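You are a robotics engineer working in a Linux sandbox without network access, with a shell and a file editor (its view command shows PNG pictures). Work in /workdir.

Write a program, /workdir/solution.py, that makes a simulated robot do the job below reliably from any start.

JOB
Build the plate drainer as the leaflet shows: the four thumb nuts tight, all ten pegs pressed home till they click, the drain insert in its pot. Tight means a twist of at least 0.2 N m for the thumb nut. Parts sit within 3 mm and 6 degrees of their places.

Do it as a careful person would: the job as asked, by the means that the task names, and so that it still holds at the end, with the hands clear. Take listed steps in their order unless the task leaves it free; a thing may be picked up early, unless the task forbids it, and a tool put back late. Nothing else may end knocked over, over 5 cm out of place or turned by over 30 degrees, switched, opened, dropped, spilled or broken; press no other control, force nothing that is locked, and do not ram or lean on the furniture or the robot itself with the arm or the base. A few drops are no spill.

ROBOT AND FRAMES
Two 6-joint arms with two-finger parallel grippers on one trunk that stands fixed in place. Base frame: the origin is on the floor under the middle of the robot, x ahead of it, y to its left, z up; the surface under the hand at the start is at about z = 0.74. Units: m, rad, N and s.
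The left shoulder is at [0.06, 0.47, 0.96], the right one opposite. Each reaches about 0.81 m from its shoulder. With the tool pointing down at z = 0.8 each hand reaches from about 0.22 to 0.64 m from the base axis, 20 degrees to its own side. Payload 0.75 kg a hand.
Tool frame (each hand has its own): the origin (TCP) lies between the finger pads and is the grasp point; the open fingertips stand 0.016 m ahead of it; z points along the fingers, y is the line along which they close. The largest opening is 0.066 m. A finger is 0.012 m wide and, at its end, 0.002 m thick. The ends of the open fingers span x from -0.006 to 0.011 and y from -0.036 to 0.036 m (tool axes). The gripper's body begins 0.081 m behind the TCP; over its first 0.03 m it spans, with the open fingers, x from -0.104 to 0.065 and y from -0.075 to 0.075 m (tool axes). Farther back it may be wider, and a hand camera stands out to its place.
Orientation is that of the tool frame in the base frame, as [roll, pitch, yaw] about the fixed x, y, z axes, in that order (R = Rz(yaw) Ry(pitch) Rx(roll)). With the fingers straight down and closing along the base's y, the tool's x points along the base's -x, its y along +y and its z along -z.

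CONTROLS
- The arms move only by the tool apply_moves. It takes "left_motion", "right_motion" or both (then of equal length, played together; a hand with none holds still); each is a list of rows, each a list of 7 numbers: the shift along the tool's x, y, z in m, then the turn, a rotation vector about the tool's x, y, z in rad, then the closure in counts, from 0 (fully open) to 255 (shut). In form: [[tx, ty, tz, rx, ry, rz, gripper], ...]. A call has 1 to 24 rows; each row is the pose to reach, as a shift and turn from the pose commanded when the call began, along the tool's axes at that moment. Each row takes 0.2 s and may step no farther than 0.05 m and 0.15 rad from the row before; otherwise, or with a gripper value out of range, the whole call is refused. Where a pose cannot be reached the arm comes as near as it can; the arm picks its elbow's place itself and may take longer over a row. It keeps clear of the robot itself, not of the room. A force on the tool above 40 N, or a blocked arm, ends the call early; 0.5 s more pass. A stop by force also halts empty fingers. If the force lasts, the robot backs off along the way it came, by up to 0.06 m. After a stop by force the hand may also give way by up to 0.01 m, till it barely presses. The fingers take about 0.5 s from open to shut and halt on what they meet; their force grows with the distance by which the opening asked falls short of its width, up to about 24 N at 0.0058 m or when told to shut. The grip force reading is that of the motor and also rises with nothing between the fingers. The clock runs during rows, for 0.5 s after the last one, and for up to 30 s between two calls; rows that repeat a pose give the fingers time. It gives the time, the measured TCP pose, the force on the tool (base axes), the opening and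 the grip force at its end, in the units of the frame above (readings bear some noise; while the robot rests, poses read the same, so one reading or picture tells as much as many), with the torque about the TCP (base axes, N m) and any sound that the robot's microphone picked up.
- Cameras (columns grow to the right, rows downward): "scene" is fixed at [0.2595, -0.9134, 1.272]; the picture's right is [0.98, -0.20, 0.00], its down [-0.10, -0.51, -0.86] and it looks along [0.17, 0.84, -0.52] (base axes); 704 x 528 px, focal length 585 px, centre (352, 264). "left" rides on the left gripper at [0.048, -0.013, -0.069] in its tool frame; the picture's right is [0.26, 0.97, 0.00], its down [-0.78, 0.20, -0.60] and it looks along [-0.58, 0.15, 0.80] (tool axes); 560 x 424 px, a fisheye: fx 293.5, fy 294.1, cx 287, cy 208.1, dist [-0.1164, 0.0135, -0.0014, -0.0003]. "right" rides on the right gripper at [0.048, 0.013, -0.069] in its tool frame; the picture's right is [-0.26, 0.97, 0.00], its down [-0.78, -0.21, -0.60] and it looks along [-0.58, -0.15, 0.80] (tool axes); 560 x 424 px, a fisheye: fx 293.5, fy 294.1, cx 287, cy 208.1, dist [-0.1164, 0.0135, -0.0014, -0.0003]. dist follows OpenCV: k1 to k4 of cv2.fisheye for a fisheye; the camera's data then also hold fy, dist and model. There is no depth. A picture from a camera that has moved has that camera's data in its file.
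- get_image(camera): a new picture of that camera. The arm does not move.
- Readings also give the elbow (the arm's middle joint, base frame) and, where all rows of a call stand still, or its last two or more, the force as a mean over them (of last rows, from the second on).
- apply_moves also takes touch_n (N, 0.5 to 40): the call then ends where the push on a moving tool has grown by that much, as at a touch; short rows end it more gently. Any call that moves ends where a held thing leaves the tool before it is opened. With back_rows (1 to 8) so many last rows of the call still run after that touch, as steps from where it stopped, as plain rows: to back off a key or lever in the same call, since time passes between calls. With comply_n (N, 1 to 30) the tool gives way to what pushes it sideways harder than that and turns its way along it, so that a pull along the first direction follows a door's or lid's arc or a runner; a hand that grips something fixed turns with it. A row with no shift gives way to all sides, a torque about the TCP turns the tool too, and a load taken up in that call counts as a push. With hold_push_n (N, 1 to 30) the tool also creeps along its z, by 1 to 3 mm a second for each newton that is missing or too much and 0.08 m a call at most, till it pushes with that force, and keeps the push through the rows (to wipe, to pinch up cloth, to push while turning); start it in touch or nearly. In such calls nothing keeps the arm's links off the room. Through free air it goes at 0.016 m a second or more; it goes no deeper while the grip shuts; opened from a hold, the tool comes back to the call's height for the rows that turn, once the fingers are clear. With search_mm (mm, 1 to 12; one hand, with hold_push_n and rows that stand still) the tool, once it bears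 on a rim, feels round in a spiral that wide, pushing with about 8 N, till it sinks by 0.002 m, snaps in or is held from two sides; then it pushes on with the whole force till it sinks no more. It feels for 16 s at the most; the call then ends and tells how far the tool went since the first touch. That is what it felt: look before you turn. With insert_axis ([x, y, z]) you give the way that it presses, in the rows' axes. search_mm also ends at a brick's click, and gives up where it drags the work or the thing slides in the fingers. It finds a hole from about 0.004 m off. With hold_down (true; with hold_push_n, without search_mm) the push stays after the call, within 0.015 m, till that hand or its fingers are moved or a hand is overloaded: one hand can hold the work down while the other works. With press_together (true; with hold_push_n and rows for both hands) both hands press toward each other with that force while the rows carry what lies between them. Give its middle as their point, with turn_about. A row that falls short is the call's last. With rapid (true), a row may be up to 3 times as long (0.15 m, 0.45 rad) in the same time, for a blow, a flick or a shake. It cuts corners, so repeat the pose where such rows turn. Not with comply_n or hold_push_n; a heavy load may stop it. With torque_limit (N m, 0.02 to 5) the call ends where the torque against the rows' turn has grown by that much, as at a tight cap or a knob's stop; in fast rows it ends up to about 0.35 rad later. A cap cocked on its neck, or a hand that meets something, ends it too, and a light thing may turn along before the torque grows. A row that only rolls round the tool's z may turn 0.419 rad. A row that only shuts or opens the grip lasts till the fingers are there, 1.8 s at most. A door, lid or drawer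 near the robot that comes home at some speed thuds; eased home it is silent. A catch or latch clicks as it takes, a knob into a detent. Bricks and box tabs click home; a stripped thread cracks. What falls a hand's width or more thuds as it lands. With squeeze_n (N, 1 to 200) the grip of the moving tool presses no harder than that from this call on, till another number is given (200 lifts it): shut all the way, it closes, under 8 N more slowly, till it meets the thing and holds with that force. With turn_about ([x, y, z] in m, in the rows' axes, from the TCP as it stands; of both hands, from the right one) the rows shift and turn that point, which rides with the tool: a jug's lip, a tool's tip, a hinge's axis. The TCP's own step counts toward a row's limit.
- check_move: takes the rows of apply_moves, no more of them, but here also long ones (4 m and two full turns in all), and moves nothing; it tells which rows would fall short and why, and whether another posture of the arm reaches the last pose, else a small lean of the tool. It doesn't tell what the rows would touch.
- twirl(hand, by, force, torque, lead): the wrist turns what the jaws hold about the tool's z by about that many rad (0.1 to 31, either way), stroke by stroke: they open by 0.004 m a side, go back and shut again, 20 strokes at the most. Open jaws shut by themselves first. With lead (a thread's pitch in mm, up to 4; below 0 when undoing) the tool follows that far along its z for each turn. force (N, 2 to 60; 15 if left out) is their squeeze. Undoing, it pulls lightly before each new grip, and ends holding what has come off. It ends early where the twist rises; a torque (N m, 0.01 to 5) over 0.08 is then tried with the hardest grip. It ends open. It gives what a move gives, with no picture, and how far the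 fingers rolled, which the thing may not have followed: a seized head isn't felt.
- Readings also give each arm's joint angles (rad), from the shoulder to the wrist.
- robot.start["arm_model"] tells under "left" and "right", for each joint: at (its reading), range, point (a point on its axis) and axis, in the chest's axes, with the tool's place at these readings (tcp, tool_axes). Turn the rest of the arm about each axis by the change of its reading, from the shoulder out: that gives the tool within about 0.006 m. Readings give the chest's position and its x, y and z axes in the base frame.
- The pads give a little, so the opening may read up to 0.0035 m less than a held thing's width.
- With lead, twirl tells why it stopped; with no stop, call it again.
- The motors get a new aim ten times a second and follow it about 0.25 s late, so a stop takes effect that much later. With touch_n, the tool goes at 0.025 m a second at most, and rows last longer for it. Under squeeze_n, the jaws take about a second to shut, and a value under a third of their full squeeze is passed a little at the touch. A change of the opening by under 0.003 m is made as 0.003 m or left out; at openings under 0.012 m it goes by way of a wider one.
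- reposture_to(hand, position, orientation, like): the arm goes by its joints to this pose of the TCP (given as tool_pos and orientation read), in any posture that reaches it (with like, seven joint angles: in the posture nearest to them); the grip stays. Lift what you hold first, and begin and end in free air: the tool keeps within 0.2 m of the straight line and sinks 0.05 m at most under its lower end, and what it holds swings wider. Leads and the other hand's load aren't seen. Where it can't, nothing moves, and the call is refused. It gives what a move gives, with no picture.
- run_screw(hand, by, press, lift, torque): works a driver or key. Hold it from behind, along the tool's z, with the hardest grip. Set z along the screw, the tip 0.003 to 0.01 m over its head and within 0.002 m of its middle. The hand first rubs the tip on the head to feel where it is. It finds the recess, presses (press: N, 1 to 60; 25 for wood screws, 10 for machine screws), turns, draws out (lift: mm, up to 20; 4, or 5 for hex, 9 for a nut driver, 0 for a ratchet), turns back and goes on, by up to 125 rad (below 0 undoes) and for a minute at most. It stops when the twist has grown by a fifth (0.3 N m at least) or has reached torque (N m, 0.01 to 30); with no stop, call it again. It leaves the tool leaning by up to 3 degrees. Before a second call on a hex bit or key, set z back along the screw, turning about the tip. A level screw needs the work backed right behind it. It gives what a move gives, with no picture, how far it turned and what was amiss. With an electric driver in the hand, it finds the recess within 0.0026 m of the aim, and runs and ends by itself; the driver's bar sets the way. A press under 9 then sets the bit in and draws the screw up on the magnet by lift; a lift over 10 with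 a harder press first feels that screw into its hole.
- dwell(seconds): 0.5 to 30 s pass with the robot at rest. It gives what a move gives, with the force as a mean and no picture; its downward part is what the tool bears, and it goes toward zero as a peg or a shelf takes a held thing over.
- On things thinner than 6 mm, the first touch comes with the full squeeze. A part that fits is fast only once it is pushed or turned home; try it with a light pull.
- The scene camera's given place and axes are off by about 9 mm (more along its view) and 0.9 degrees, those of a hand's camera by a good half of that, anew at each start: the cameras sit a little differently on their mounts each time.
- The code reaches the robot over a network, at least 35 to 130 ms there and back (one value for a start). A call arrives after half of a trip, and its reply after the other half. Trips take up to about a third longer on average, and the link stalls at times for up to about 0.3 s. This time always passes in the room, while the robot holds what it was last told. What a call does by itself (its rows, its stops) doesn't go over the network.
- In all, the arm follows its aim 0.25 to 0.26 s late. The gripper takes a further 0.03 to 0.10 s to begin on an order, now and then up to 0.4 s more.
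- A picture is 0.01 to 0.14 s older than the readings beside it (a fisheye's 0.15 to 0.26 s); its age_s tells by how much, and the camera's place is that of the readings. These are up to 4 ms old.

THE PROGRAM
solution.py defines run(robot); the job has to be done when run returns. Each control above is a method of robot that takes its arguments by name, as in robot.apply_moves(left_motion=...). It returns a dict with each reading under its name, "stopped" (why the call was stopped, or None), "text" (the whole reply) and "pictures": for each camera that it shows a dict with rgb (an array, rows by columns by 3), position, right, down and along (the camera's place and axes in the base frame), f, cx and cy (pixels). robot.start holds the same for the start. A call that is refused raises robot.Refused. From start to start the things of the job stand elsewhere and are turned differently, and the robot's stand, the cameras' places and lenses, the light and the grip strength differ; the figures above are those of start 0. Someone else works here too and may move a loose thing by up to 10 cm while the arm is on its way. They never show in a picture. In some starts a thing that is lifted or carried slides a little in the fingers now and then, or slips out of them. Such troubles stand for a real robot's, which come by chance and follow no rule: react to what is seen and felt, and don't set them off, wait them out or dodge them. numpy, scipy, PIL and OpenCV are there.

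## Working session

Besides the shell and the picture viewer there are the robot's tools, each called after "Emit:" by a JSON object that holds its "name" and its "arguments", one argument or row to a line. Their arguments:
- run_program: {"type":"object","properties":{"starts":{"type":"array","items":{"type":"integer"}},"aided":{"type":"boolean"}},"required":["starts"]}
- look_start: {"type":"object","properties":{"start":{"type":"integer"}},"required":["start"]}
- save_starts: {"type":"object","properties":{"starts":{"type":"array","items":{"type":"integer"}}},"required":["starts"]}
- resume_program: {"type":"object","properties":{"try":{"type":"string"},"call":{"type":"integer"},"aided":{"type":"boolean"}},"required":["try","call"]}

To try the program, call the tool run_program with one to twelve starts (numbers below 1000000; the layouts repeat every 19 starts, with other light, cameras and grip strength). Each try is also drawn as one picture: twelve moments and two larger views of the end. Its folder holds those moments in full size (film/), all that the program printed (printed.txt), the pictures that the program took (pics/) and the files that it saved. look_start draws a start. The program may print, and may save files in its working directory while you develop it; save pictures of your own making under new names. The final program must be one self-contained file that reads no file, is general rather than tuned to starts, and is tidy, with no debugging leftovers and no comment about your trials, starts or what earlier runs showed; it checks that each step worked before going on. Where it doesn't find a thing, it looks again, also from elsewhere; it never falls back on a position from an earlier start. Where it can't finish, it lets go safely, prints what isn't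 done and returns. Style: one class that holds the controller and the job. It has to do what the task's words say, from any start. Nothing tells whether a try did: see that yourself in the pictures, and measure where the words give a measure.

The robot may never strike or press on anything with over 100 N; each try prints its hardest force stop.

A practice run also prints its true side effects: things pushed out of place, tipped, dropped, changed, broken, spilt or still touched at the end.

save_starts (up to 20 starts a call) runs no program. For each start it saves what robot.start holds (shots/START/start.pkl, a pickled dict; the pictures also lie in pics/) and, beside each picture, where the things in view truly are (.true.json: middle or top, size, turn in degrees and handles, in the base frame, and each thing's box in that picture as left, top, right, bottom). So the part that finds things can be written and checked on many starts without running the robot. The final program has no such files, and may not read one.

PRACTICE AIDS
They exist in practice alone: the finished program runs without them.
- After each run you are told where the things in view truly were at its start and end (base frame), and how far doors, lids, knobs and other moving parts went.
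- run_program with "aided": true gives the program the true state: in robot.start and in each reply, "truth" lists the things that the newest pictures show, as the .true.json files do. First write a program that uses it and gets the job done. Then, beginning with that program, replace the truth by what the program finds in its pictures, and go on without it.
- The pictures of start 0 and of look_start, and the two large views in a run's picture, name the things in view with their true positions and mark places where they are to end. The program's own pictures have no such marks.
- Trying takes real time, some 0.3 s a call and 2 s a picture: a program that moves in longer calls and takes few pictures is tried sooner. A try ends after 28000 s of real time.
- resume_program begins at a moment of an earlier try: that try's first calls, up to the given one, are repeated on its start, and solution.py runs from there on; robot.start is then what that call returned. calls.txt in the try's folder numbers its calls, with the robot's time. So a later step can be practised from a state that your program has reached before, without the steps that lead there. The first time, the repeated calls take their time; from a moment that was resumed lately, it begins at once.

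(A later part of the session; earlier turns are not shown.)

View /workdir/v/s.png

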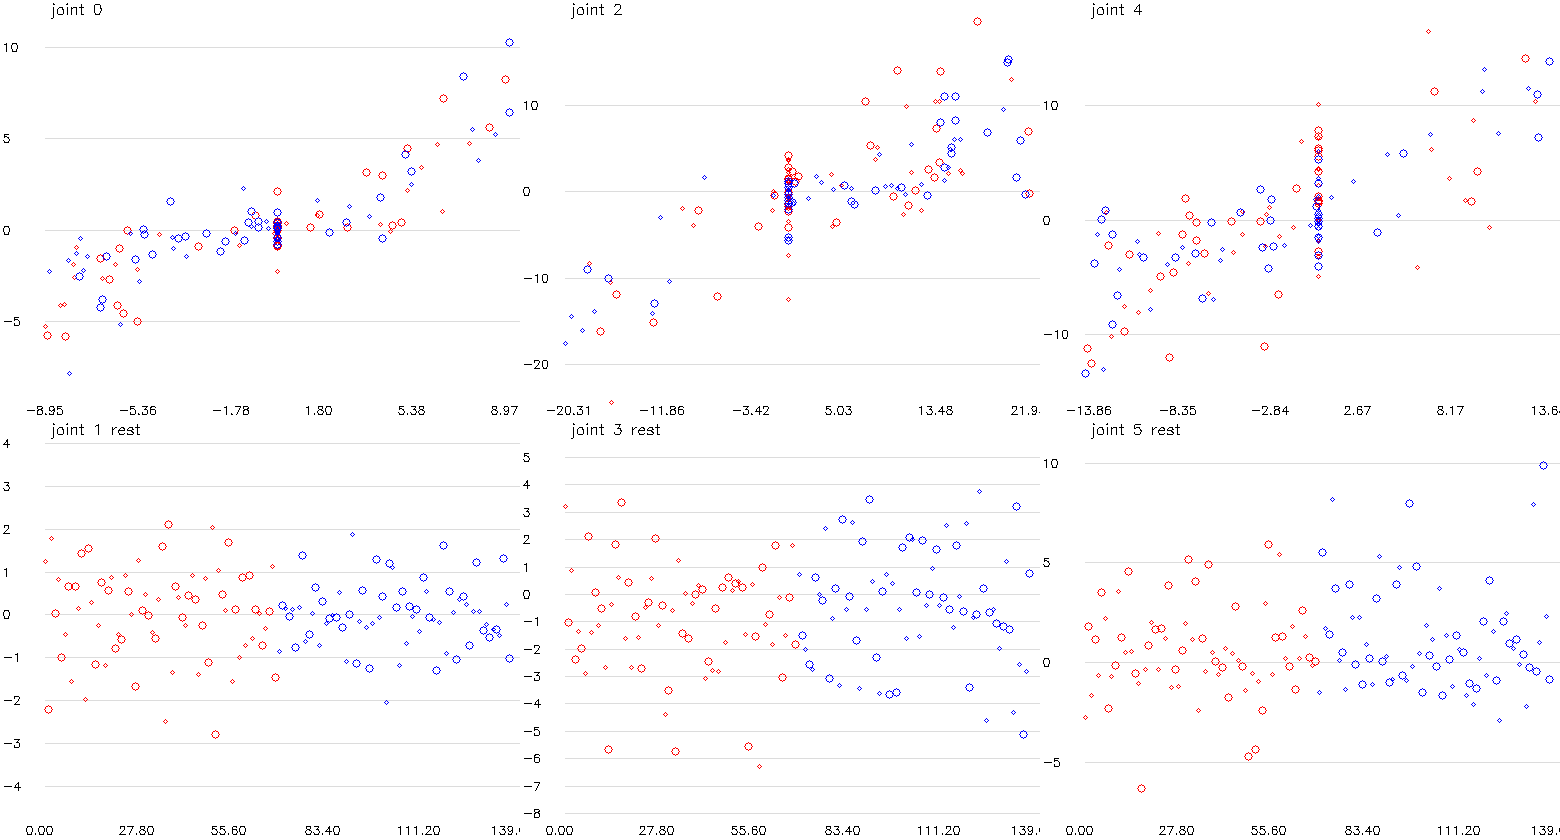

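```bash
cd /workdir && wc -l src/*.py && cat src/a_geo.py src/b_shape.py
```

```text
  139 src/a_geo.py
  109 src/b_shape.py
  217 src/c_vision.py
  169 src/d_find.py
  235 src/e_plan.py
  586 src/f_job.py
  297 src/g_fit.py
 1752 total
"""Builds the plate drainer: bearers, rails, thumb nuts, pegs, pot and insert.

Every part has a small model of convex pieces whose outlines are fitted to the
hand cameras' pictures. The drainer's base doubles as the target on which both
arms are calibrated.
"""
from itertools import product
from types import SimpleNamespace as Record

import cv2
import numpy as np
from scipy.ndimage import maximum_filter1d
from scipy.optimize import least_squares
from scipy.spatial import ConvexHull
from scipy.spatial.transform import Rotation
from scipy.stats import siegelslopes

TABLE = 0.74
UP = np.array([0.0, 0.0, 1.0])
DOWN = np.diag([-1.0, 1.0, -1.0])


# ---------------------------------------------------------------- geometry

def rot(vector):
    return cv2.Rodrigues(np.asarray(vector, float))[0]


def rotvec(matrix):
    return Rotation.from_matrix(matrix[:3, :3]).as_rotvec()


def frame(position=(0, 0, 0), axes=None):
    pose = np.eye(4)
    pose[:3, 3] = position
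    if axes is not None:
        pose[:3, :3] = axes
    return pose


def shift(x=0.0, y=0.0, z=0.0):
    return frame((x, y, z))


def spin(x=0.0, y=0.0, z=0.0):
    return frame(axes=rot((x, y, z)))


def twist(six):
    return frame(six[:3], rot(six[3:6]))


def inverse(pose):
    return frame(-pose[:3, :3].T @ pose[:3, 3], pose[:3, :3].T)


def carry(pose, points):
    return np.asarray(points) @ pose[:3, :3].T + pose[:3, 3]


def nudged(pose, six):
    """The pose shifted, and turned about its own origin, along the outer axes."""
    return frame(pose[:3, 3] + six[:3], rot(six[3:6]) @ pose[:3, :3])


def gap(start, end):
    """The nudge that takes one pose to another."""
    return np.r_[end[:3, 3] - start[:3, 3], rotvec(end[:3, :3] @ start[:3, :3].T)]


def size(vectors):
    return np.sqrt(np.sum(np.square(vectors), axis=-1))


def unit(vectors):
    return vectors / (size(vectors)[..., None] + 1e-12)


def heading(vector):
    return np.arctan2(vector[1], vector[0])


def wrap(angle, period=2 * np.pi):
    return (angle + period / 2) % period - period / 2


def lean(pose):
    """The angle between a pose's z axis and the vertical, whichever way up."""
    return np.arccos(min(1.0, abs(pose[2, 2])))


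def pointing(yaw, tilt=0.0, toward=None):
    """Tool axes: fingers down, camera facing along yaw, tips swung out toward a heading."""
    toward = yaw if toward is None else toward
    return rot(np.array([np.sin(toward), -np.cos(toward), 0]) * tilt) @ rot(UP * yaw) @ DOWN


def squared(rows):
    """The rotation nearest to three given axes."""
    left, _, right = np.linalg.svd(np.array(rows, float).T)
    return left @ right


# ---------------------------------------------------------------- kinematics

UPPER_ARM, FOREARM, HAND = 0.3059, 0.3, 0.2
CROOK = np.arctan2(0.0595, 0.3)


def turns(axis, angles):
    return Rotation.from_rotvec(np.outer(angles, np.eye(3)[axis])).as_matrix()


def forward(joints):
    """Tool poses about the shoulder, one for each row of joint angles."""
    waist, shoulder, elbow, forearm, wrist, roll = np.atleast_2d(joints).T
    upper = turns(2, waist) @ turns(1, shoulder + CROOK)
    lower = turns(2, waist) @ turns(1, shoulder + elbow)
    poses = np.tile(np.eye(4), (len(waist), 1, 1))
    poses[:, :3, :3] = lower @ turns(2, forearm) @ turns(1, wrist) @ turns(2, roll)
    poses[:, :3, 3] = UPPER_ARM * upper[..., 2] + FOREARM * lower[..., 2] + HAND * poses[:, :3, 2]
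    return poses


def backward(poses):
    """Joint angles for tool poses about the shoulder, and how far out each puts the wrist."""
    poses = np.reshape(poses, (-1, 4, 4))
    centre = poses[:, :3, 3] - HAND * poses[:, :3, 2]
    stretch = size(centre)
    bend = np.arccos(np.clip((stretch ** 2 - UPPER_ARM ** 2 - FOREARM ** 2)
                             / (2 * UPPER_ARM * FOREARM), -1, 1))
    upper = (np.arctan2(size(centre[:, :2]), centre[:, 2])
             - np.arctan2(FOREARM * np.sin(bend), UPPER_ARM + FOREARM * np.cos(bend)))
    waist = np.arctan2(centre[:, 1], centre[:, 0])
    rest = (turns(2, waist) @ turns(1, upper + bend)).transpose(0, 2, 1) @ poses[:, :3, :3]
    return np.c_[waist, upper - CROOK, bend + CROOK, np.arctan2(rest[:, 1, 2], rest[:, 0, 2]),
                 np.arccos(np.clip(rest[:, 2, 2], -1, 1)),
                 np.arctan2(rest[:, 2, 1], -rest[:, 2, 0])], stretch


# ---------------------------------------------------------------- shapes

STUDS = [(u, v) for u in (-0.142, 0.066) for v in (0.045, -0.045)]
THREAD = 0.0009
RING = 0.1265
PEG_HOLES = [0.032 * k for k in range(-2, 3)]


def circle(radius, z, x=0.0, y=0.0, count=20):
    angles = np.arange(count) * 2 * np.pi / count
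    radius /= np.sqrt(np.cos(np.pi / count))
    return np.c_[x + radius * np.cos(angles), y + radius * np.sin(angles), np.full(count, z)]


def drum(radius, low, high, x=0.0, y=0.0):
    return np.r_[circle(radius, low, x, y), circle(radius, high, x, y)]


def block(length, width, height, centre=(0, 0, 0)):
    return np.array([[x, y, z] for x in (-length, length) for y in (-width, width)
                     for z in (-height, height)]) / 2 + centre


def piece(points, look=None, weight=1.0, facing=0, solid=True):
    """A convex piece. One with a facing is a flat mark, seen only from that side along z."""
    return Record(points=np.array(points, float), look=look, weight=weight, facing=facing,
                  solid=solid and not facing)


def base_shape():
    """The origin is on the table under the middle; x runs toward the pot's ring."""
    tray = [circle(0.0122, z, x * 0.1553, y * 0.0726, 16)
            for x in (-1, 1) for y in (-1, 1) for z in (0.005, 0.0152)]
    return ([piece(np.vstack(tray), "grey", solid=False),
             piece(circle(0.0322, 0.0168, RING, count=32), "bright", 0.3, 1),
             piece(circle(0.0285, 0.0168, RING, count=32), "hole", 0.3, 1),
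             piece(block(0.328, 0.163, 0.006, (0, 0, 0.003))), piece(drum(0.032, 0, 0.0168, RING))]
            + [piece(drum(0.0027, 0.036, 0.0475, u, v), "bright") for u, v in STUDS]
            + [piece(block(0.33, 0.004, 0.015, (0, side * 0.083, 0.0075))) for side in (-1, 1)]
            + [piece(block(0.004, 0.16, 0.015, (side * 0.1655, 0, 0.0075))) for side in (-1, 1)])


def bar_shape(length, width, height, stud_holes, peg_holes=()):
    return ([piece(block(length, width, height), "wood", 0.5)]
            + [piece(circle(0.0032, side * height / 2, x), "hole", facing=side)
               for x in (-stud_holes, stud_holes) for side in (1, -1)]
            + [piece(circle(0.005, height / 2, x), "hole", facing=1) for x in peg_holes])


def peg_shape():
    dome = [circle(0.0058 * np.cos(a), 0.0365 + 0.006 * np.sin(a), count=12) for a in (0, 0.5, 1, 1.4)]
    return [piece(np.vstack([circle(0.0058, 0.026)] + dome), "green"),
            piece(drum(0.005, -0.0425, 0.026), "any", 0.3)]


def finger_shape(opening):
    """Both fingers in the tool's frame: blade, knuckle and root."""
    blade = np.array([[9.0, 0.65, 16.5], [-0.7, 0.05, 15.1], [19.9, 25.5, -38.5],
                      [-23.9, 6.45, -49.6], [17.2, 7.0, -38.5]])
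    knuckle = drum(10.0, 5.5, 26.5, 18.2, -50.5)[:, [0, 2, 1]]
    root = np.array([[x, y, z] for y in (5.5, 27.0)
                     for x, z in ((25.0, -52.0), (-23.0, -46.0), (-33.0, -66.0), (21.0, -66.0))])
    return [piece((points / 1000 + [0, opening / 2, 0]) * [1, side, 1], look)
            for side in (-1, 1) for points, look in ((blade, "grey"), (knuckle, None), (root, None))]


def skin(parts, spacing):
    """Points all over the surface of the solid pieces."""
    cloud = []
    for part in (part for part in parts if part.solid):
        low, high = part.points.min(0), part.points.max(0)
        counts = np.ceil((high - low) / spacing).astype(int) + 1
        grid = np.stack(np.meshgrid(*map(np.linspace, low, high, counts)), -1).reshape(-1, 3)
        faces = ConvexHull(part.points).equations
        depth = (grid @ faces[:, :3].T + faces[:, 3]).max(1)
        cloud += [grid[(depth < 1e-6) & (depth > -0.9 * spacing)], part.points]
    return np.vstack(cloud)


SHAPES = {
    "base": base_shape(),
    "board": [piece(block(0.32, 0.2, 0.01), "any")],
    "stud": [piece(drum(0.0028, -0.007, 0.002), "grey")],
    "bearer": bar_shape(0.128, 0.026, 0.016, 0.045),
    "rail": bar_shape(0.240, 0.028, 0.018, 0.104, PEG_HOLES),
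    "nut": [piece(drum(0.013, -0.003, 0.007), "green"), piece(drum(0.0075, -0.007, -0.003), "green", 0.3),
            piece(circle(0.0031, 0.007), "hole", facing=1)],
    "peg": peg_shape(),
    "pot": [piece(np.r_[circle(0.0275, -0.04), circle(0.028, 0.04)], "green"),
            piece(circle(0.0249, 0.04), "hole", facing=1)],
    "insert": [piece(drum(0.0244, -0.05, -0.047), "white"), piece(drum(0.0035, -0.04, 0.036), "white"),
               piece(drum(0.0076, 0.036, 0.049), "white")],
}
SKINS = {kind: skin(parts, 0.002) for kind, parts in SHAPES.items()}
ROUND = ("nut", "peg", "pot", "insert")
FOOT = piece(circle(0.005, -0.0425), "pale", 2.0, solid=False)


def underside(kind, pose):
    """The height of a part's lowest point."""
    return min(carry(pose, part.points)[:, 2].min() for part in SHAPES[kind])


def resting(kind, position, axes, level):
    """The pose, so turned and over that place, in which a part just touches a level."""
    pose = frame((position[0], position[1], 0), axes)
    return shift(z=level - underside(kind, pose)) @ pose
```

```bash
cd /workdir && cat src/f_job.py
```

```text
# ---------------------------------------------------------------- the job

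# The left hand's poses for the survey: x, y, z, yaw and tilt in degrees. The right mirrors them.
SURVEY = [(0.27, 0.15, 1.03, 0, 0), (0.40, 0.15, 1.00, 0, 0), (0.50, 0.15, 0.92, -20, 15),
          (0.42, 0.15, 0.90, -75, 25), (0.42, 0.19, 0.93, -140, 10), (0.42, 0.36, 0.97, -70, 10),
          (0.56, 0.40, 1.00, 0, 10), (0.56, 0.30, 0.98, 60, 0), (0.47, 0.15, 0.93, 80, -15),
          (0.47, 0.17, 0.93, 130, -28), (0.36, 0.30, 0.93, 20, 0), (0.42, 0.42, 1.02, 0, 0),
          (0.28, 0.40, 1.03, 0, 0)]
COUNTS = {"pot": 1, "peg": 10, "nut": 4, "rail": 2, "bearer": 2, "insert": 1, "board": 2}

# How far each joint stays from its aim while its angle falls, rests or rises, and its stiffness.
LAG = np.array([[2.6, 8.0, 14.0, 3.0, 5.0, 3.8], [0, 5.8, 5.5, 0, 0.5, 0],
                [-2.6, 3.5, -2.5, -3.0, -4.0, -3.8]]) / 1000
SAG = np.array([0.07, 0.035, 0.0])
STIFFNESS = np.array([100.0, 250.0, 230.0, 40.0, 130.0, 10.0])
DEAD = np.array([1.0, 1.2, 2.0, 3.0, 3.0, 3.0]) / 1000
ROLL_LIMIT = 2.85

# Where a part is tried on its seat, each time after a fresh look: outward from the shoulder, and across.
PECKS = np.array([(0, 0), (0, 0), (-0.7, 0), (0.7, 0), (0, 0.7), (0, -0.7), (0, 0), (-1.4, 0), (1.4, 0),
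                  (0, 1.4), (0, -1.4), (-2.2, 0), (2.2, 0), (0, 0)]) / 1000


def seats():
    """Where each part goes on the base, in the leaflet's order, and how deep it sinks to get there."""
    def seat(name, kind, u, v, z, depth, yaw=0.0):
        return Record(name=name, kind=kind, pose=shift(u, v, z) @ spin(z=yaw), depth=depth)

    (left, far), (right, near) = STUDS[0], STUDS[3]
    middle, rows = (left + right) / 2, (("far", far), ("near", near))
    sides = (("right", right), ("left", left))
    return ([seat(f"{side} bearer", "bearer", u, 0, 0.014, 0.042, np.pi / 2) for side, u in sides]
            + [seat(f"{row} rail", "rail", middle, v, 0.031, 0.026) for row, v in rows]
            + [seat(f"{row} {side} nut", "nut", u, v, 0.047, 0.008) for side, u in sides for row, v in rows]
            + [seat(f"peg {number} of the {row} row", "peg", middle + u, v, 0.069, 0.0135)
               for row, v in rows for number, u in enumerate(PEG_HOLES, 1)]
            + [seat("pot", "pot", RING, 0, 0.046, 0.011), seat("insert", "insert", RING, 0, 0.059, 0.077)])


def raised(pose, height):
    return shift(z=height) @ pose


def between(start, goals, step, turn):
    """Evenly spaced poses along straight lines through the goals."""
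    path = []
    for goal in goals:
        whole = gap(start, goal)
        count = int(max(size(whole[:3]) / step, size(whole[3:]) / turn)) + 1
        path += [nudged(start, whole * (index + 1) / count) for index in range(count)]
        start = goal
    return path


def eased(start, path):
    """A path with a gentle start and a gentle end."""
    path = [nudged(start, gap(start, path[0]) * 0.35)] + path
    return path[:-1] + [nudged(path[-2], gap(*path[-2:]) * share) for share in (0.6, 0.88, 1)]


def outside_base(pose, points):
    """How far points lie outside the footprint of a base that stands at a pose."""
    return (np.abs(carry(inverse(pose), points)[..., :2]) - (0.1675, 0.085)).max(-1)


class DrainerJob:
    """Controls both arms and builds the drainer."""

    def __init__(self, robot):
        self.robot = robot
        self.arms = [Record(name=name, side=side, shoulder=shift(0.06, side * 0.47, 0.96),
                            root=shift(0.06, side * 0.47, 0.96), offsets=np.zeros(6), mount=None,
                            learned=np.zeros((3, 6)), opening=0.066, held=None, in_step=False)
                     for name, side in (("left", 1), ("right", -1))]
        self.things, self.open_seats = [], seats()
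        self.base = self.edge = self.ground = self.allowed = None
        self.heard = ""
        self.read(robot.start)

    # ------------------------------------------------------------ moving

    def read(self, reply):
        self.heard += str(reply.get("heard", ""))
        for arm in self.arms:
            axes = Rotation.from_euler("xyz", reply[arm.name + "_orientation"]).as_matrix()
            arm.reading = frame(reply[arm.name + "_tool_pos"], axes)
            arm.joints = backward(inverse(arm.shoulder) @ arm.reading)[0][0]
            arm.pose = arm.root @ forward(arm.joints + arm.offsets)[0]
            arm.width = reply[arm.name + "_grip_width"]
            arm.twist = -np.dot(reply[arm.name + "_ft_torque"], arm.pose[:3, 2])
            if arm.held:
                arm.held.pose = arm.pose @ arm.in_hand
        return reply

    def reposture(self, arm, pose):
        """Goes to a pose by the joints, after which the commanded pose is known exactly."""
        joints = backward(inverse(arm.root) @ pose)[0][0] - arm.offsets
        arm.command = arm.shoulder @ forward(joints - self.lag(arm, joints, np.ones(6, int)))[0]
        arm.in_step = True
        self.read(self.robot.reposture_to(
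            hand=arm.name, position=arm.command[:3, 3].tolist(),
            orientation=Rotation.from_matrix(arm.command[:3, :3]).as_euler("xyz").tolist()))

    def play(self, rows, **options):
        """Plays rows of six numbers per arm. Tells whether they all ran.

        Here and below, an InterruptedError names a part that is no longer where it was thought to be.
        """
        motions = {}
        for arm, steps in rows:
            counts = round(255 * (1 - arm.opening / 0.066))
            motions[arm.name + "_motion"] = [[*map(float, step), counts] for step in steps]
        reply = self.read(self.robot.apply_moves(**motions, **options))
        done = not reply["stopped"] and "short by" not in reply["text"]
        for arm, steps in rows:
            arm.command = arm.command @ twist(steps[-1]) if done else arm.reading
        for arm in self.arms:
            arm.in_step &= done
            if arm.held and arm.width < arm.hold.width - 0.0055:
                thing, arm.held = arm.held, None
                raise InterruptedError(thing)
        return done

    def send(self, plans):
        """Takes each arm through its commanded poses, in as many calls as that needs."""
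        paths = [(arm, between(arm.command, commands, 0.049, 0.148)) for arm, commands in plans]
        count = max(len(path) for _, path in paths)
        paths = [(arm, path + path[-1:] * (count - len(path))) for arm, path in paths]
        return all(self.play([(arm, [gap(np.eye(4), inverse(arm.command) @ pose)
                                     for pose in path[first:first + 20]]) for arm, path in paths])
                   for first in range(0, count, 20))

    @staticmethod
    def lag(arm, joints, way):
        """How far the joints will stay from their aims, each falling (0), resting (1) or rising (2)."""
        reach = UPPER_ARM * np.sin(joints[1] + CROOK) + FOREARM * np.sin(joints[1] + joints[2])
        lag = (LAG + arm.learned)[way, np.arange(6)]
        lag[1] += SAG[way[1]] * reach
        return lag

    def steer(self, arm, poses, push=0.0):
        """The commands that make a soft arm pass through true poses and end with a downward push."""
        passed, arm.way, aims = arm.joints, np.ones(6, int), []
        for joints in backward(inverse(arm.root) @ np.array(poses))[0] - arm.offsets:
            moved = np.abs(joints - passed) > DEAD
            arm.way = np.where(moved, np.where(joints > passed, 2, 0), arm.way)
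            passed = np.where(moved, joints, passed)
            aims.append(joints - self.lag(arm, joints, arm.way))
        if push:
            pressed = arm.held.pose if arm.held else arm.pose
            point = carry(inverse(arm.pose), pressed[:3, 3])
            heights = (forward(joints + np.r_[np.zeros((1, 6)), np.eye(6)] * 1e-5) @ np.r_[point, 1])[:, 2]
            aims[-1] = aims[-1] - push * (heights[1:] - heights[0]) / 1e-5 / STIFFNESS
        return list(arm.shoulder @ forward(aims))

    def move(self, arm, goals, step=0.01, push=0.0, wait=1, learn=0.0):
        """Moves the tool along straight lines. In free air, a share of the lag that is left is learnt."""
        path = between(arm.pose, goals, step, 0.135)
        commands = self.steer(arm, eased(arm.pose, path) if step > 0.02 else path, push)
        done = self.send([(arm, commands + commands[-1:] * wait)])
        if done and learn:
            aim = backward(inverse(arm.shoulder) @ arm.command)[0][0]
            error = np.clip(arm.joints - aim - self.lag(arm, arm.joints, arm.way), -0.006, 0.006)
            arm.learned[arm.way, np.arange(6)] += learn * error * (arm.way != 1)
            arm.learned[1] = (arm.learned[0] + arm.learned[2]) / 2
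        return done

    def move_both(self, paths):
        plans = [(arm, self.steer(arm, path)) for arm, path in zip(self.arms, paths)]
        return self.send([(arm, commands + commands[-1:]) for arm, commands in plans])

    def settle(self, arm, goal, within):
        """Moves to a pose in free air, and corrects what is left over."""
        for _ in range(3):
            done = self.move(arm, [goal], learn=0.3)
            if not done or size(arm.pose[:2, 3] - goal[:2, 3]) < within:
                break
        return done

    def grip(self, arm, opening):
        """Sets the fingers, with the arm at ease where it is."""
        arm.opening = min(opening, 0.066)
        return self.send([(arm, self.steer(arm, [arm.pose]))]) and self.fingers_there(arm)

    def fingers_there(self, arm):
        if arm.opening and abs(arm.width - arm.opening) > 0.004:
            return self.play([(arm, [np.zeros(6)])])
        return True

    def land(self, without=None):
        return relief(self.ground, [thing for thing in self.things if thing is not without])

    def travel(self, arm, goal):
        """Goes to a tool pose over everything on the way, once the other arm has made room."""
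        other = self.arms[arm is self.arms[0]]
        if size(other.pose[:2, 3] - other.root[:2, 3]) > 0.3:
            self.park(other)
        return self.cross(arm, goal)

    def cross(self, arm, goal):
        if not arm.in_step:
            self.reposture(arm, arm.pose)
        points = [BODY, fingers(max(arm.width, arm.opening))[::3]]
        if arm.held:
            points.append(carry(arm.in_hand, SKINS[arm.held.kind][::5]))
        return self.move(arm, route(arm, goal, self.land(arm.held), np.vstack(points)), step=0.044)

    def park(self, arm):
        self.cross(arm, frame((0.29, arm.side * 0.42, 1.02), pointing(0)))

    # ------------------------------------------------------------ seeing

    def picture(self, arm):
        picture = self.robot.get_image(camera=arm.name)["pictures"][arm.name]
        rgb = cv2.GaussianBlur(picture["rgb"].astype(np.float32), (0, 0), 0.7)
        lens = {key: picture[key] for key in ("f", "fy", "cx", "cy", "dist")}
        rows, columns = np.indices(rgb.shape[:2])
        inside = np.hypot(columns - lens["cx"], rows - lens["cy"]) < 0.945 * lens["f"]
        blank = np.where(np.pad(inside[2:-2, 2:-2], 2), -9, 9).astype(np.float32)
        given = frame(picture["position"], squared([picture[key] for key in ("right", "down", "along")]))
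        return Record(arm=arm, lens=lens, rgb=rgb, blank=blank, given=given, reading=arm.reading, width=arm.width)

    @staticmethod
    def register(view):
        """Works out where a view's camera truly was, and what the fingers hide in it."""
        arm = view.arm
        view.joints = backward(inverse(arm.shoulder) @ view.given @ inverse(arm.given_mount))[0][0]
        view.camera = arm.root @ forward(view.joints + arm.offsets)[0] @ arm.mount
        view.hand = view.blank.copy()
        for part in finger_shape(view.width):
            paint(view.hand, view.lens, inverse(arm.mount), part, 9, 3)
        view.cover = view.hand
        return view

    def look(self, arm):
        return self.register(self.picture(arm))

    def survey(self):
        """Pictures of the whole table from both hands."""
        def pose(arm, x, y, z, yaw, tilt):
            return frame((x, arm.side * y, z), pointing(arm.side * np.radians(yaw), np.radians(tilt)))

        for arm in self.arms[::-1]:
            self.reposture(arm, pose(arm, *SURVEY[0]))
        views = []
        for stop in SURVEY:
            self.move_both([between(arm.pose, [pose(arm, *stop)], 0.04, 0.135) for arm in self.arms])
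            views += [self.picture(arm) for arm in self.arms]
        return views

    def calibrate(self, views):
        """Finds the base, and the errors of both arms and their cameras from how they see it."""
        for arm in self.arms:
            own = [view for view in views if view.arm is arm]
            given = np.mean([inverse(view.reading) @ view.given for view in own], 0)
            arm.given_mount = frame(given[:3, 3], squared(given[:3, :3].T))
            arm.fingers = find_fingers(own, arm.given_mount).pose
            arm.mount = inverse(arm.fingers) @ arm.given_mount
        base = None
        for doubt, reaches, enough in (([0.015] * 3 + [0.05] * 3, (20, 12, 6, 4), 0.68),
                                       ([0.004] * 3 + [0.015] * 3, (10, 6, 4), 0.6)):
            sightings = []
            for view in map(self.register, views):
                if abs(view.reading[1, 3]) < 0.38:
                    guess = base if base is not None else spot_base(
                        view, frame((0.52, 0, TABLE), rot(-UP * np.pi / 2)), 0.14, 0.4)
                    result = guess is not None and fit(SHAPES["base"], guess, [view], doubt, reaches)
                    if result and result.score > enough and result.count > 120:
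                        sightings.append((view, result))
            if any(sum(view.arm is arm for view, _ in sightings) < 3 for arm in self.arms):
                raise LookupError("the drainer's base was not found")
            base = self.adjust(sightings)
        for view in views:
            self.register(view)
        self.base = Record(kind="base", pose=base, seat=None)

    def adjust(self, sightings):
        """Fits joint offsets, camera mounts and shoulder places so that all sightings of the base agree."""
        middle = np.median([result.pose for _, result in sightings], 0)
        start = frame((*middle[:2, 3], TABLE), rot(UP * heading(middle[:, 0])))
        doubt = np.r_[0.02, 0.012, 0.015, 0.05, 0.04, 0.05, [0.006] * 3, [0.008] * 3, [0.003] * 6]
        weights = []
        for view, result in sightings:
            swing = lever(result.pose[:3, 3] - view.camera[:3, 3]) * ([0.0004] * 3 + [0.0015] * 3)
            weights.append(np.linalg.cholesky(np.linalg.inv(np.linalg.inv(result.info) + swing @ swing.T)).T)

        def misfit(values):
            base, misses = nudged(start, np.r_[values[36:38], 0, 0, 0, values[38]]), []
            for arm, own in zip(self.arms, values[:36].reshape(2, 18)):
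                arm.offsets, arm.root = own[:6], arm.shoulder @ twist(own[12:])
                arm.mount = inverse(twist(own[6:12])) @ arm.given_mount
< truncated lines 294-309 >
...""Finds the parts, and maps the table with what stands fixed on and about it."""
        self.things = [self.base]
        for kind, count in COUNTS.items():
            self.things += discover(kind, count, views, self.things, 0.4)
        pegs = [thing.pose[:3, 3] for thing in self.of_kind("peg")]
        middle = np.median(pegs, 0)[1] + 0.305 if pegs else 0.0
        self.edge, slope, foot = table_bounds(views, middle)
        ahead, aside = GRID_X - self.edge, GRID_Y - middle
        leaflet = np.clip(1.9 * (GRID_X - foot - slope * GRID_Y + 0.003), 0, 0.26) * (np.abs(aside) < 0.225)
        basket = 0.15 * ((ahead > 0.265) & (aside < -0.49))
        stand = 0.1 * (GRID_X < 0.195)
        holders = np.zeros(GRID_X.shape)
        for x, y, _ in pegs:
            holders[(np.abs(GRID_X - x) < 0.013) & (np.abs(GRID_Y - y) < 0.024)] = 0.034
        self.ground = TABLE + np.maximum.reduce([leaflet, basket, stand, holders])
        self.allowed = (ahead > 0.015) & (ahead < 0.45) & (np.abs(aside) < 0.58) & (self.ground == TABLE)

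    def of_kind(self, kind):
        return [thing for thing in self.things if thing.kind == kind]

    def sight(self, thing, view, doubt, reaches=(10, 6, 4)):
        """Fits a known thing anew in a view."""
        cover_up(view, [other for other in self.things if other is not thing and other.kind != "board"])
        return fit(SHAPES[thing.kind], thing.pose, [view], doubt, reaches)

    def sight_base(self, view):
        """The base's pose as this view has it. What lies on the base is moved along with it."""
        result = self.sight(self.base, view, [0.003, 0.003, 0.0018, 0.005, 0.005, 0.02], (14, 8, 4))
        if result.score < 0.6:
            view.cover = view.hand
            guesses = [self.base.pose] + [spot_base(view, self.base.pose, 0.11, 0.4)] * (not view.arm.held)
            cover_up(view, [thing for thing in self.things if thing.kind in HOLDS])
            others = [fit(SHAPES["base"], guess, [view], [0.01, 0.01, 0.002, 0.01, 0.01, 0.05], (24, 12, 6, 4))
                      for guess in guesses if guess is not None]
            result = max([result] + [other for other in others if other.count > 100], key=lambda some: some.score)
            if result.score < 0.5:
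                return None
        self.shift_base(result.pose)
        return result.pose

    def shift_base(self, pose):
        old, pose = self.base.pose, frame((*pose[:2, 3], TABLE), rot(UP * heading(pose[:, 0])))
        for thing in self.things:
            if outside_base(old, thing.pose[:3, 3]) < 0 and all(thing is not arm.held for arm in self.arms):
                thing.pose = pose @ inverse(old) @ thing.pose

    def sight_loose(self, thing, view):
        """Checks that a loose part lies where it was, and refines its pose."""
        tilt = 0.015 if lean(thing.pose) < 0.03 else 0.06
        result = self.sight(thing, view, [0.003, 0.003, 0.0015, tilt, tilt, 0.04], (14, 8, 4))
        if result.score < 0.38 or result.count < 20:
            raise InterruptedError(thing)
        thing.pose = result.pose

    def sight_held(self, arm, view, foot=False):
        """Refines where the held part lies in the hand. Tells whether it was seen there.

        A peg swivels easily between the pads, so its foot is looked for along the whole swing.
        """
        own = [Record(lens=view.lens, rgb=view.rgb, cover=view.hand, camera=arm.mount)]
        parts, doubt = SHAPES[arm.held.kind], [0.002, 0.0007, 0.002, 0.02, 0.05, 0.02]
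        pads = np.array([0.003, 0, 0.008])
        best = None
        for x, z, pitch in [(0, 0, 0)] + list(product((-0.004, 0.004), (0, 0.006), (-0.12, 0.12))):
            result = fit(parts, shift(x, 0, z) @ spin(y=pitch) @ arm.in_hand, own, doubt, (16, 8, 4), pads)
            if best is None or result.score > best.score + 0.03:
                best = result
            if best.score > 0.6:
                break
        seen = best.score > 0.3
        if foot and seen:
            best = max((fit(parts + [FOOT], frame(pads) @ spin(y=pitch) @ frame(-pads) @ best.pose, own, doubt,
                            about=pads) for pitch in np.arange(-0.4, 0.41, 0.05)), key=lambda result: result.score)
            seen = best.scores[-1] > 0.33
        if seen:
            arm.in_hand = best.pose
            arm.held.pose = arm.pose @ arm.in_hand
        return seen

    def look_round(self, place):
        """Pictures of a place from three sides."""
        arm = min(self.arms, key=lambda arm: size(place[:2] - arm.root[:2, 3]))
        outward = place[:2] - arm.root[:2, 3]
        over = arm.root[:2, 3] + unit(outward) * np.clip(size(outward), 0.25, 0.57)
        land, views = self.land(), []
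        arm.opening = 0.066
        for turn in (-1.5, 0, 1.5):
            poses = np.array([frame((*over, z), pointing(heading(outward) + turn, 0.2, heading(outward)))
                              for z in (0.9, 0.94, 0.98, 1.02)])
            clear = clearance(land.wide, poses, np.r_[BODY, fingers(0.066)]) > 0.03
            self.travel(arm, poses[np.argmax(clear) if clear.any() else -1])
            views.append(self.look(arm))
        return views

    def search(self, kind, last_seen):
        """Looks for a part of a kind that is not accounted for: where it last was, then everywhere."""
        places = [np.array([self.edge + ahead, y]) for ahead in (0.1, 0.27) for y in (-0.45, -0.15, 0.15, 0.45)]
        views = []
        for place in [last_seen[:2]] + sorted(places, key=lambda place: size(place - last_seen[:2])):
            views += self.look_round(place)
            self.sight_base(views[-2])
            found = discover(kind, 1, views[-9:], self.things, 0.56)
            if found:
                break
        else:
            found = discover(kind, 1, views, self.things, 0.4)
        if not found:
            raise LookupError(f"a {kind} was not found")
        self.things += found

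    def persist(self, step, *arguments):
        """Tries a step. If a part goes astray in it, that part is looked for and the step counts as failed."""
        try:
            return step(*arguments)
        except InterruptedError as astray:
            thing, = astray.args
        self.things = [other for other in self.things if other is not thing]
        self.search(thing.kind, thing.pose[:3, 3])
        return False

    # ------------------------------------------------------------ handling

    def pick(self, thing, way):
        """Takes a part up, after a look from close by."""
        arm = way.arm
        arm.opening = 0.066 if thing.kind != "peg" else 0.05
        self.travel(arm, raised(thing.pose @ way.tool, 0.042))
        self.sight_loose(thing, self.look(arm))
        tool = thing.pose @ way.tool
        arm.opening = way.grip.opening
        self.settle(arm, raised(tool, 0.03), 0.0015)
        if not (self.move(arm, [tool], step=0.012) and self.grip(arm, 0)
                and abs(arm.width - way.grip.width + 0.0015) < 0.0045):
            self.let_go(arm, way.grip.opening)
            raise InterruptedError(thing)
        slip = carry(inverse(arm.pose), tool[:3, 3]) * [1, 0, 1]
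        arm.held, arm.hold, arm.in_hand = thing, way.grip, shift(*slip) @ way.held
        self.move(arm, [raised(arm.pose, 0.04 if thing.kind == "peg" else 0.025)], step=0.008)

    def let_go(self, arm, opening):
        """Opens the fingers and draws them back."""
        arm.held = None
        self.grip(arm, opening)
        if not arm.in_step:
            self.reposture(arm, arm.pose)
        back = arm.pose @ shift(z=-0.015)
        self.move(arm, [back, raised(back, 0.03)], step=0.015)

    def put_down(self, arm, released, rested):
        """Sets the held part down at a pose, and sees how it has come to rest."""
        thing = arm.held
        tool = released @ inverse(arm.in_hand)
        self.travel(arm, raised(tool, 0.025))
        self.sight_held(arm, self.look(arm))
        pose = resting(thing.kind, released[:3, 3], tool[:3, :3] @ arm.in_hand[:3, :3],
                       underside(thing.kind, released))
        self.move(arm, [pose @ inverse(arm.in_hand)], step=0.008)
        thing.pose = frame((*thing.pose[:2, 3], rested[2, 3]), rested[:3, :3])
        self.let_go(arm, arm.hold.width + 0.016)
        self.sight_loose(thing, self.look(arm))

    def best_staging(self, thing, takes, ends, keep_out=False):
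        """The best of the promising ways to put a part down that pass a full check."""
        land, passed = self.land(thing), []
        for plan in staging(self.arms, thing, takes, ends, land, self.allowed & ~np.bool_(keep_out))[:1500]:
            take = plan.take
            if any(size(plan.rested[:3, 3] - other.rested[:3, 3]) < 0.01 and other.total < np.inf for other in passed):
                continue
            tool = raised(plan.released @ inverse(take.held), 0.004 * bool(take.arm.held))
            plan.total = plan.cost + cheapest(take.arm, tool[None], take.grip.width + 0.016, land)[0]
            if plan.total < np.inf:
                then = ways(self.arms, thing.kind, plan.rested, land, lambda arm: ends[arm.name], True)
                plan.total += then[0].cost if then else 30 if plan.direct else 0
                passed.append(plan)
                if len(passed) == 8:
                    break
        return min(passed, key=lambda plan: plan.total, default=None)

    def restage(self, thing, ends, keep_out=False):
        """Moves a part to a better place, and rights it as far as one grip allows."""
        takes = ways(self.arms, thing.kind, thing.pose, self.land(), lambda arm: GRIPS[thing.kind], True)
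        plan = self.best_staging(thing, takes, ends, keep_out) if takes else None
        if plan is None:
            raise InterruptedError(thing)
        self.pick(thing, plan.take)
        self.put_down(plan.take.arm, plan.released, plan.rested)

    def set_aside(self, arm, ends):
        """Puts the held part down where it can be taken afresh."""
        take = Record(arm=arm, grip=arm.hold, held=arm.in_hand, cost=0.0)
        plan = self.best_staging(arm.held, [take], ends)
        if plan is None:
            raise LookupError(f"no room to put a {arm.held.kind} down")
        self.put_down(arm, plan.released, plan.rested)

    # ------------------------------------------------------------ drawing the base near

    def work_place(self):
        """Where the base is in reach of both upright hands: at the table's edge, between the boards."""
        boards = np.vstack([carry(board.pose, SKINS["board"][::7]) for board in self.of_kind("board")] + [UP * 9 + 9])
        poses = [frame((max(self.edge + 0.09, 0.38), y, TABLE), rot(-UP * np.pi / 2))
                 for y in np.arange(-0.06, 0.06, 0.002)]
        return max(poses, key=lambda pose: min(outside_base(pose, boards).min(), 0.008)
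                   - 0.2 * abs(pose[1, 3] + 0.015))

    def bring_base(self):
        """Clears the way, and slides the base to the work place."""
        goal = self.work_place()
        for _ in range(16):
            miss = gap(self.base.pose, goal)
            if size(miss[:2]) < 0.008 and abs(miss[5]) < 0.05:
                return
            path = [self.base.pose] + between(self.base.pose, [goal], 0.02, 0.04)
            margins = [(min(outside_base(pose, carry(thing.pose, SKINS[thing.kind][::5])).min() for pose in path), thing)
                       for thing in self.things if thing.kind in HOLDS and thing.kind != "peg"]
            margin, nearest = min(margins, key=lambda pair: pair[0])
            holds = margin > 0.006 and self.rim_holds(path)
            if holds:
                self.drag(goal, holds)
                continue
            if margin > 0.006:
                nearest = min(margins, key=lambda pair: pair[0] - 0.08 * (pair[1].kind in ("pot", "insert")))[1]
            grid = np.dstack([GRID_X, GRID_Y, GRID_X])
            sweep = np.min([outside_base(pose, grid) for pose in path], 0)
            seat = next(seat for seat in self.open_seats if seat.kind == nearest.kind)
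            ends = endings(self.arms, seat.kind, goal @ seat.pose, relief(self.ground, []))
            self.persist(self.restage, nearest, ends, sweep < (0.12 if nearest.kind in ("pot", "insert") else 0.025))
        raise LookupError("the base could not be drawn near")

    def rim_holds(self, path):
        """For each arm, a tool pose on its own half of the base's near rim that is free all along a path."""
        holds, land = [], self.land(self.base)
        for arm in self.arms:
            tools = np.array([shift(-arm.side * u, -0.083, 0.0105) @ spin(z=end) @ spin(y=tilt) @ frame(axes=DOWN)
                              @ shift(-0.004, 0, -0.0145)
                              for u in np.arange(0.09, 0.145, 0.01) for end in (0, np.pi)
                              for tilt in (0, 0.15, -0.15, 0.3, -0.3, -0.45)])
            cost = np.array([0 if (arm.side * carry(tool, BODY)[:, 0]).max() < -0.018 else np.inf for tool in tools])
            for pose in path[::2] + path[-1:]:
                free = ((clearance(land.wide, pose @ tools, BODY) > 0.008)
                        & (clearance(land.tight, pose @ tools, fingers(0.02)[::2]) > 0))
                cost = np.maximum(cost, np.where(free, strain(arm, pose @ tools), np.inf))
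            if cost.min() == np.inf:
                return None
            holds.append(tools[cost.argmin()])
        return holds

    def drag(self, goal, holds):
        """Slides the base by its near rim, with one hand toward each end."""
        for arm, hold in zip(self.arms, holds):
            arm.opening = 0.05
            self.cross(arm, raised(self.base.pose @ hold, 0.05))
        for arm, hold in zip(self.arms, holds):
            expected = self.base.pose
            seen = self.sight_base(self.look(arm))
            if seen is None or size(gap(expected, seen)[:2]) > 0.012:
                self.let_go_both()
                return self.find_base()
            arm.opening = 0.02
            self.settle(arm, raised(seen @ hold, 0.02), 0.002)
            self.move(arm, [seen @ hold], step=0.008)
        for arm in self.arms:
            self.grip(arm, 0)
        path = between(self.base.pose, [goal], 0.012, 0.03)
        self.move_both([[pose @ inverse(self.base.pose) @ arm.pose for pose in path] for arm in self.arms])
        self.shift_base(goal)
        self.let_go_both()
        return self.find_base()

    def let_go_both(self):
        for arm in self.arms:
            self.grip(arm, max(arm.opening, 0.02))
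        self.move_both([between(arm.pose, [raised(arm.pose, 0.07)], 0.02, 0.1) for arm in self.arms])

    def find_base(self):
        if all(self.sight_base(self.look(arm)) is None for arm in self.arms):
            if all(self.sight_base(view) is None for view in self.look_round(self.base.pose[:3, 3])):
                raise LookupError("the base was lost from sight")
```

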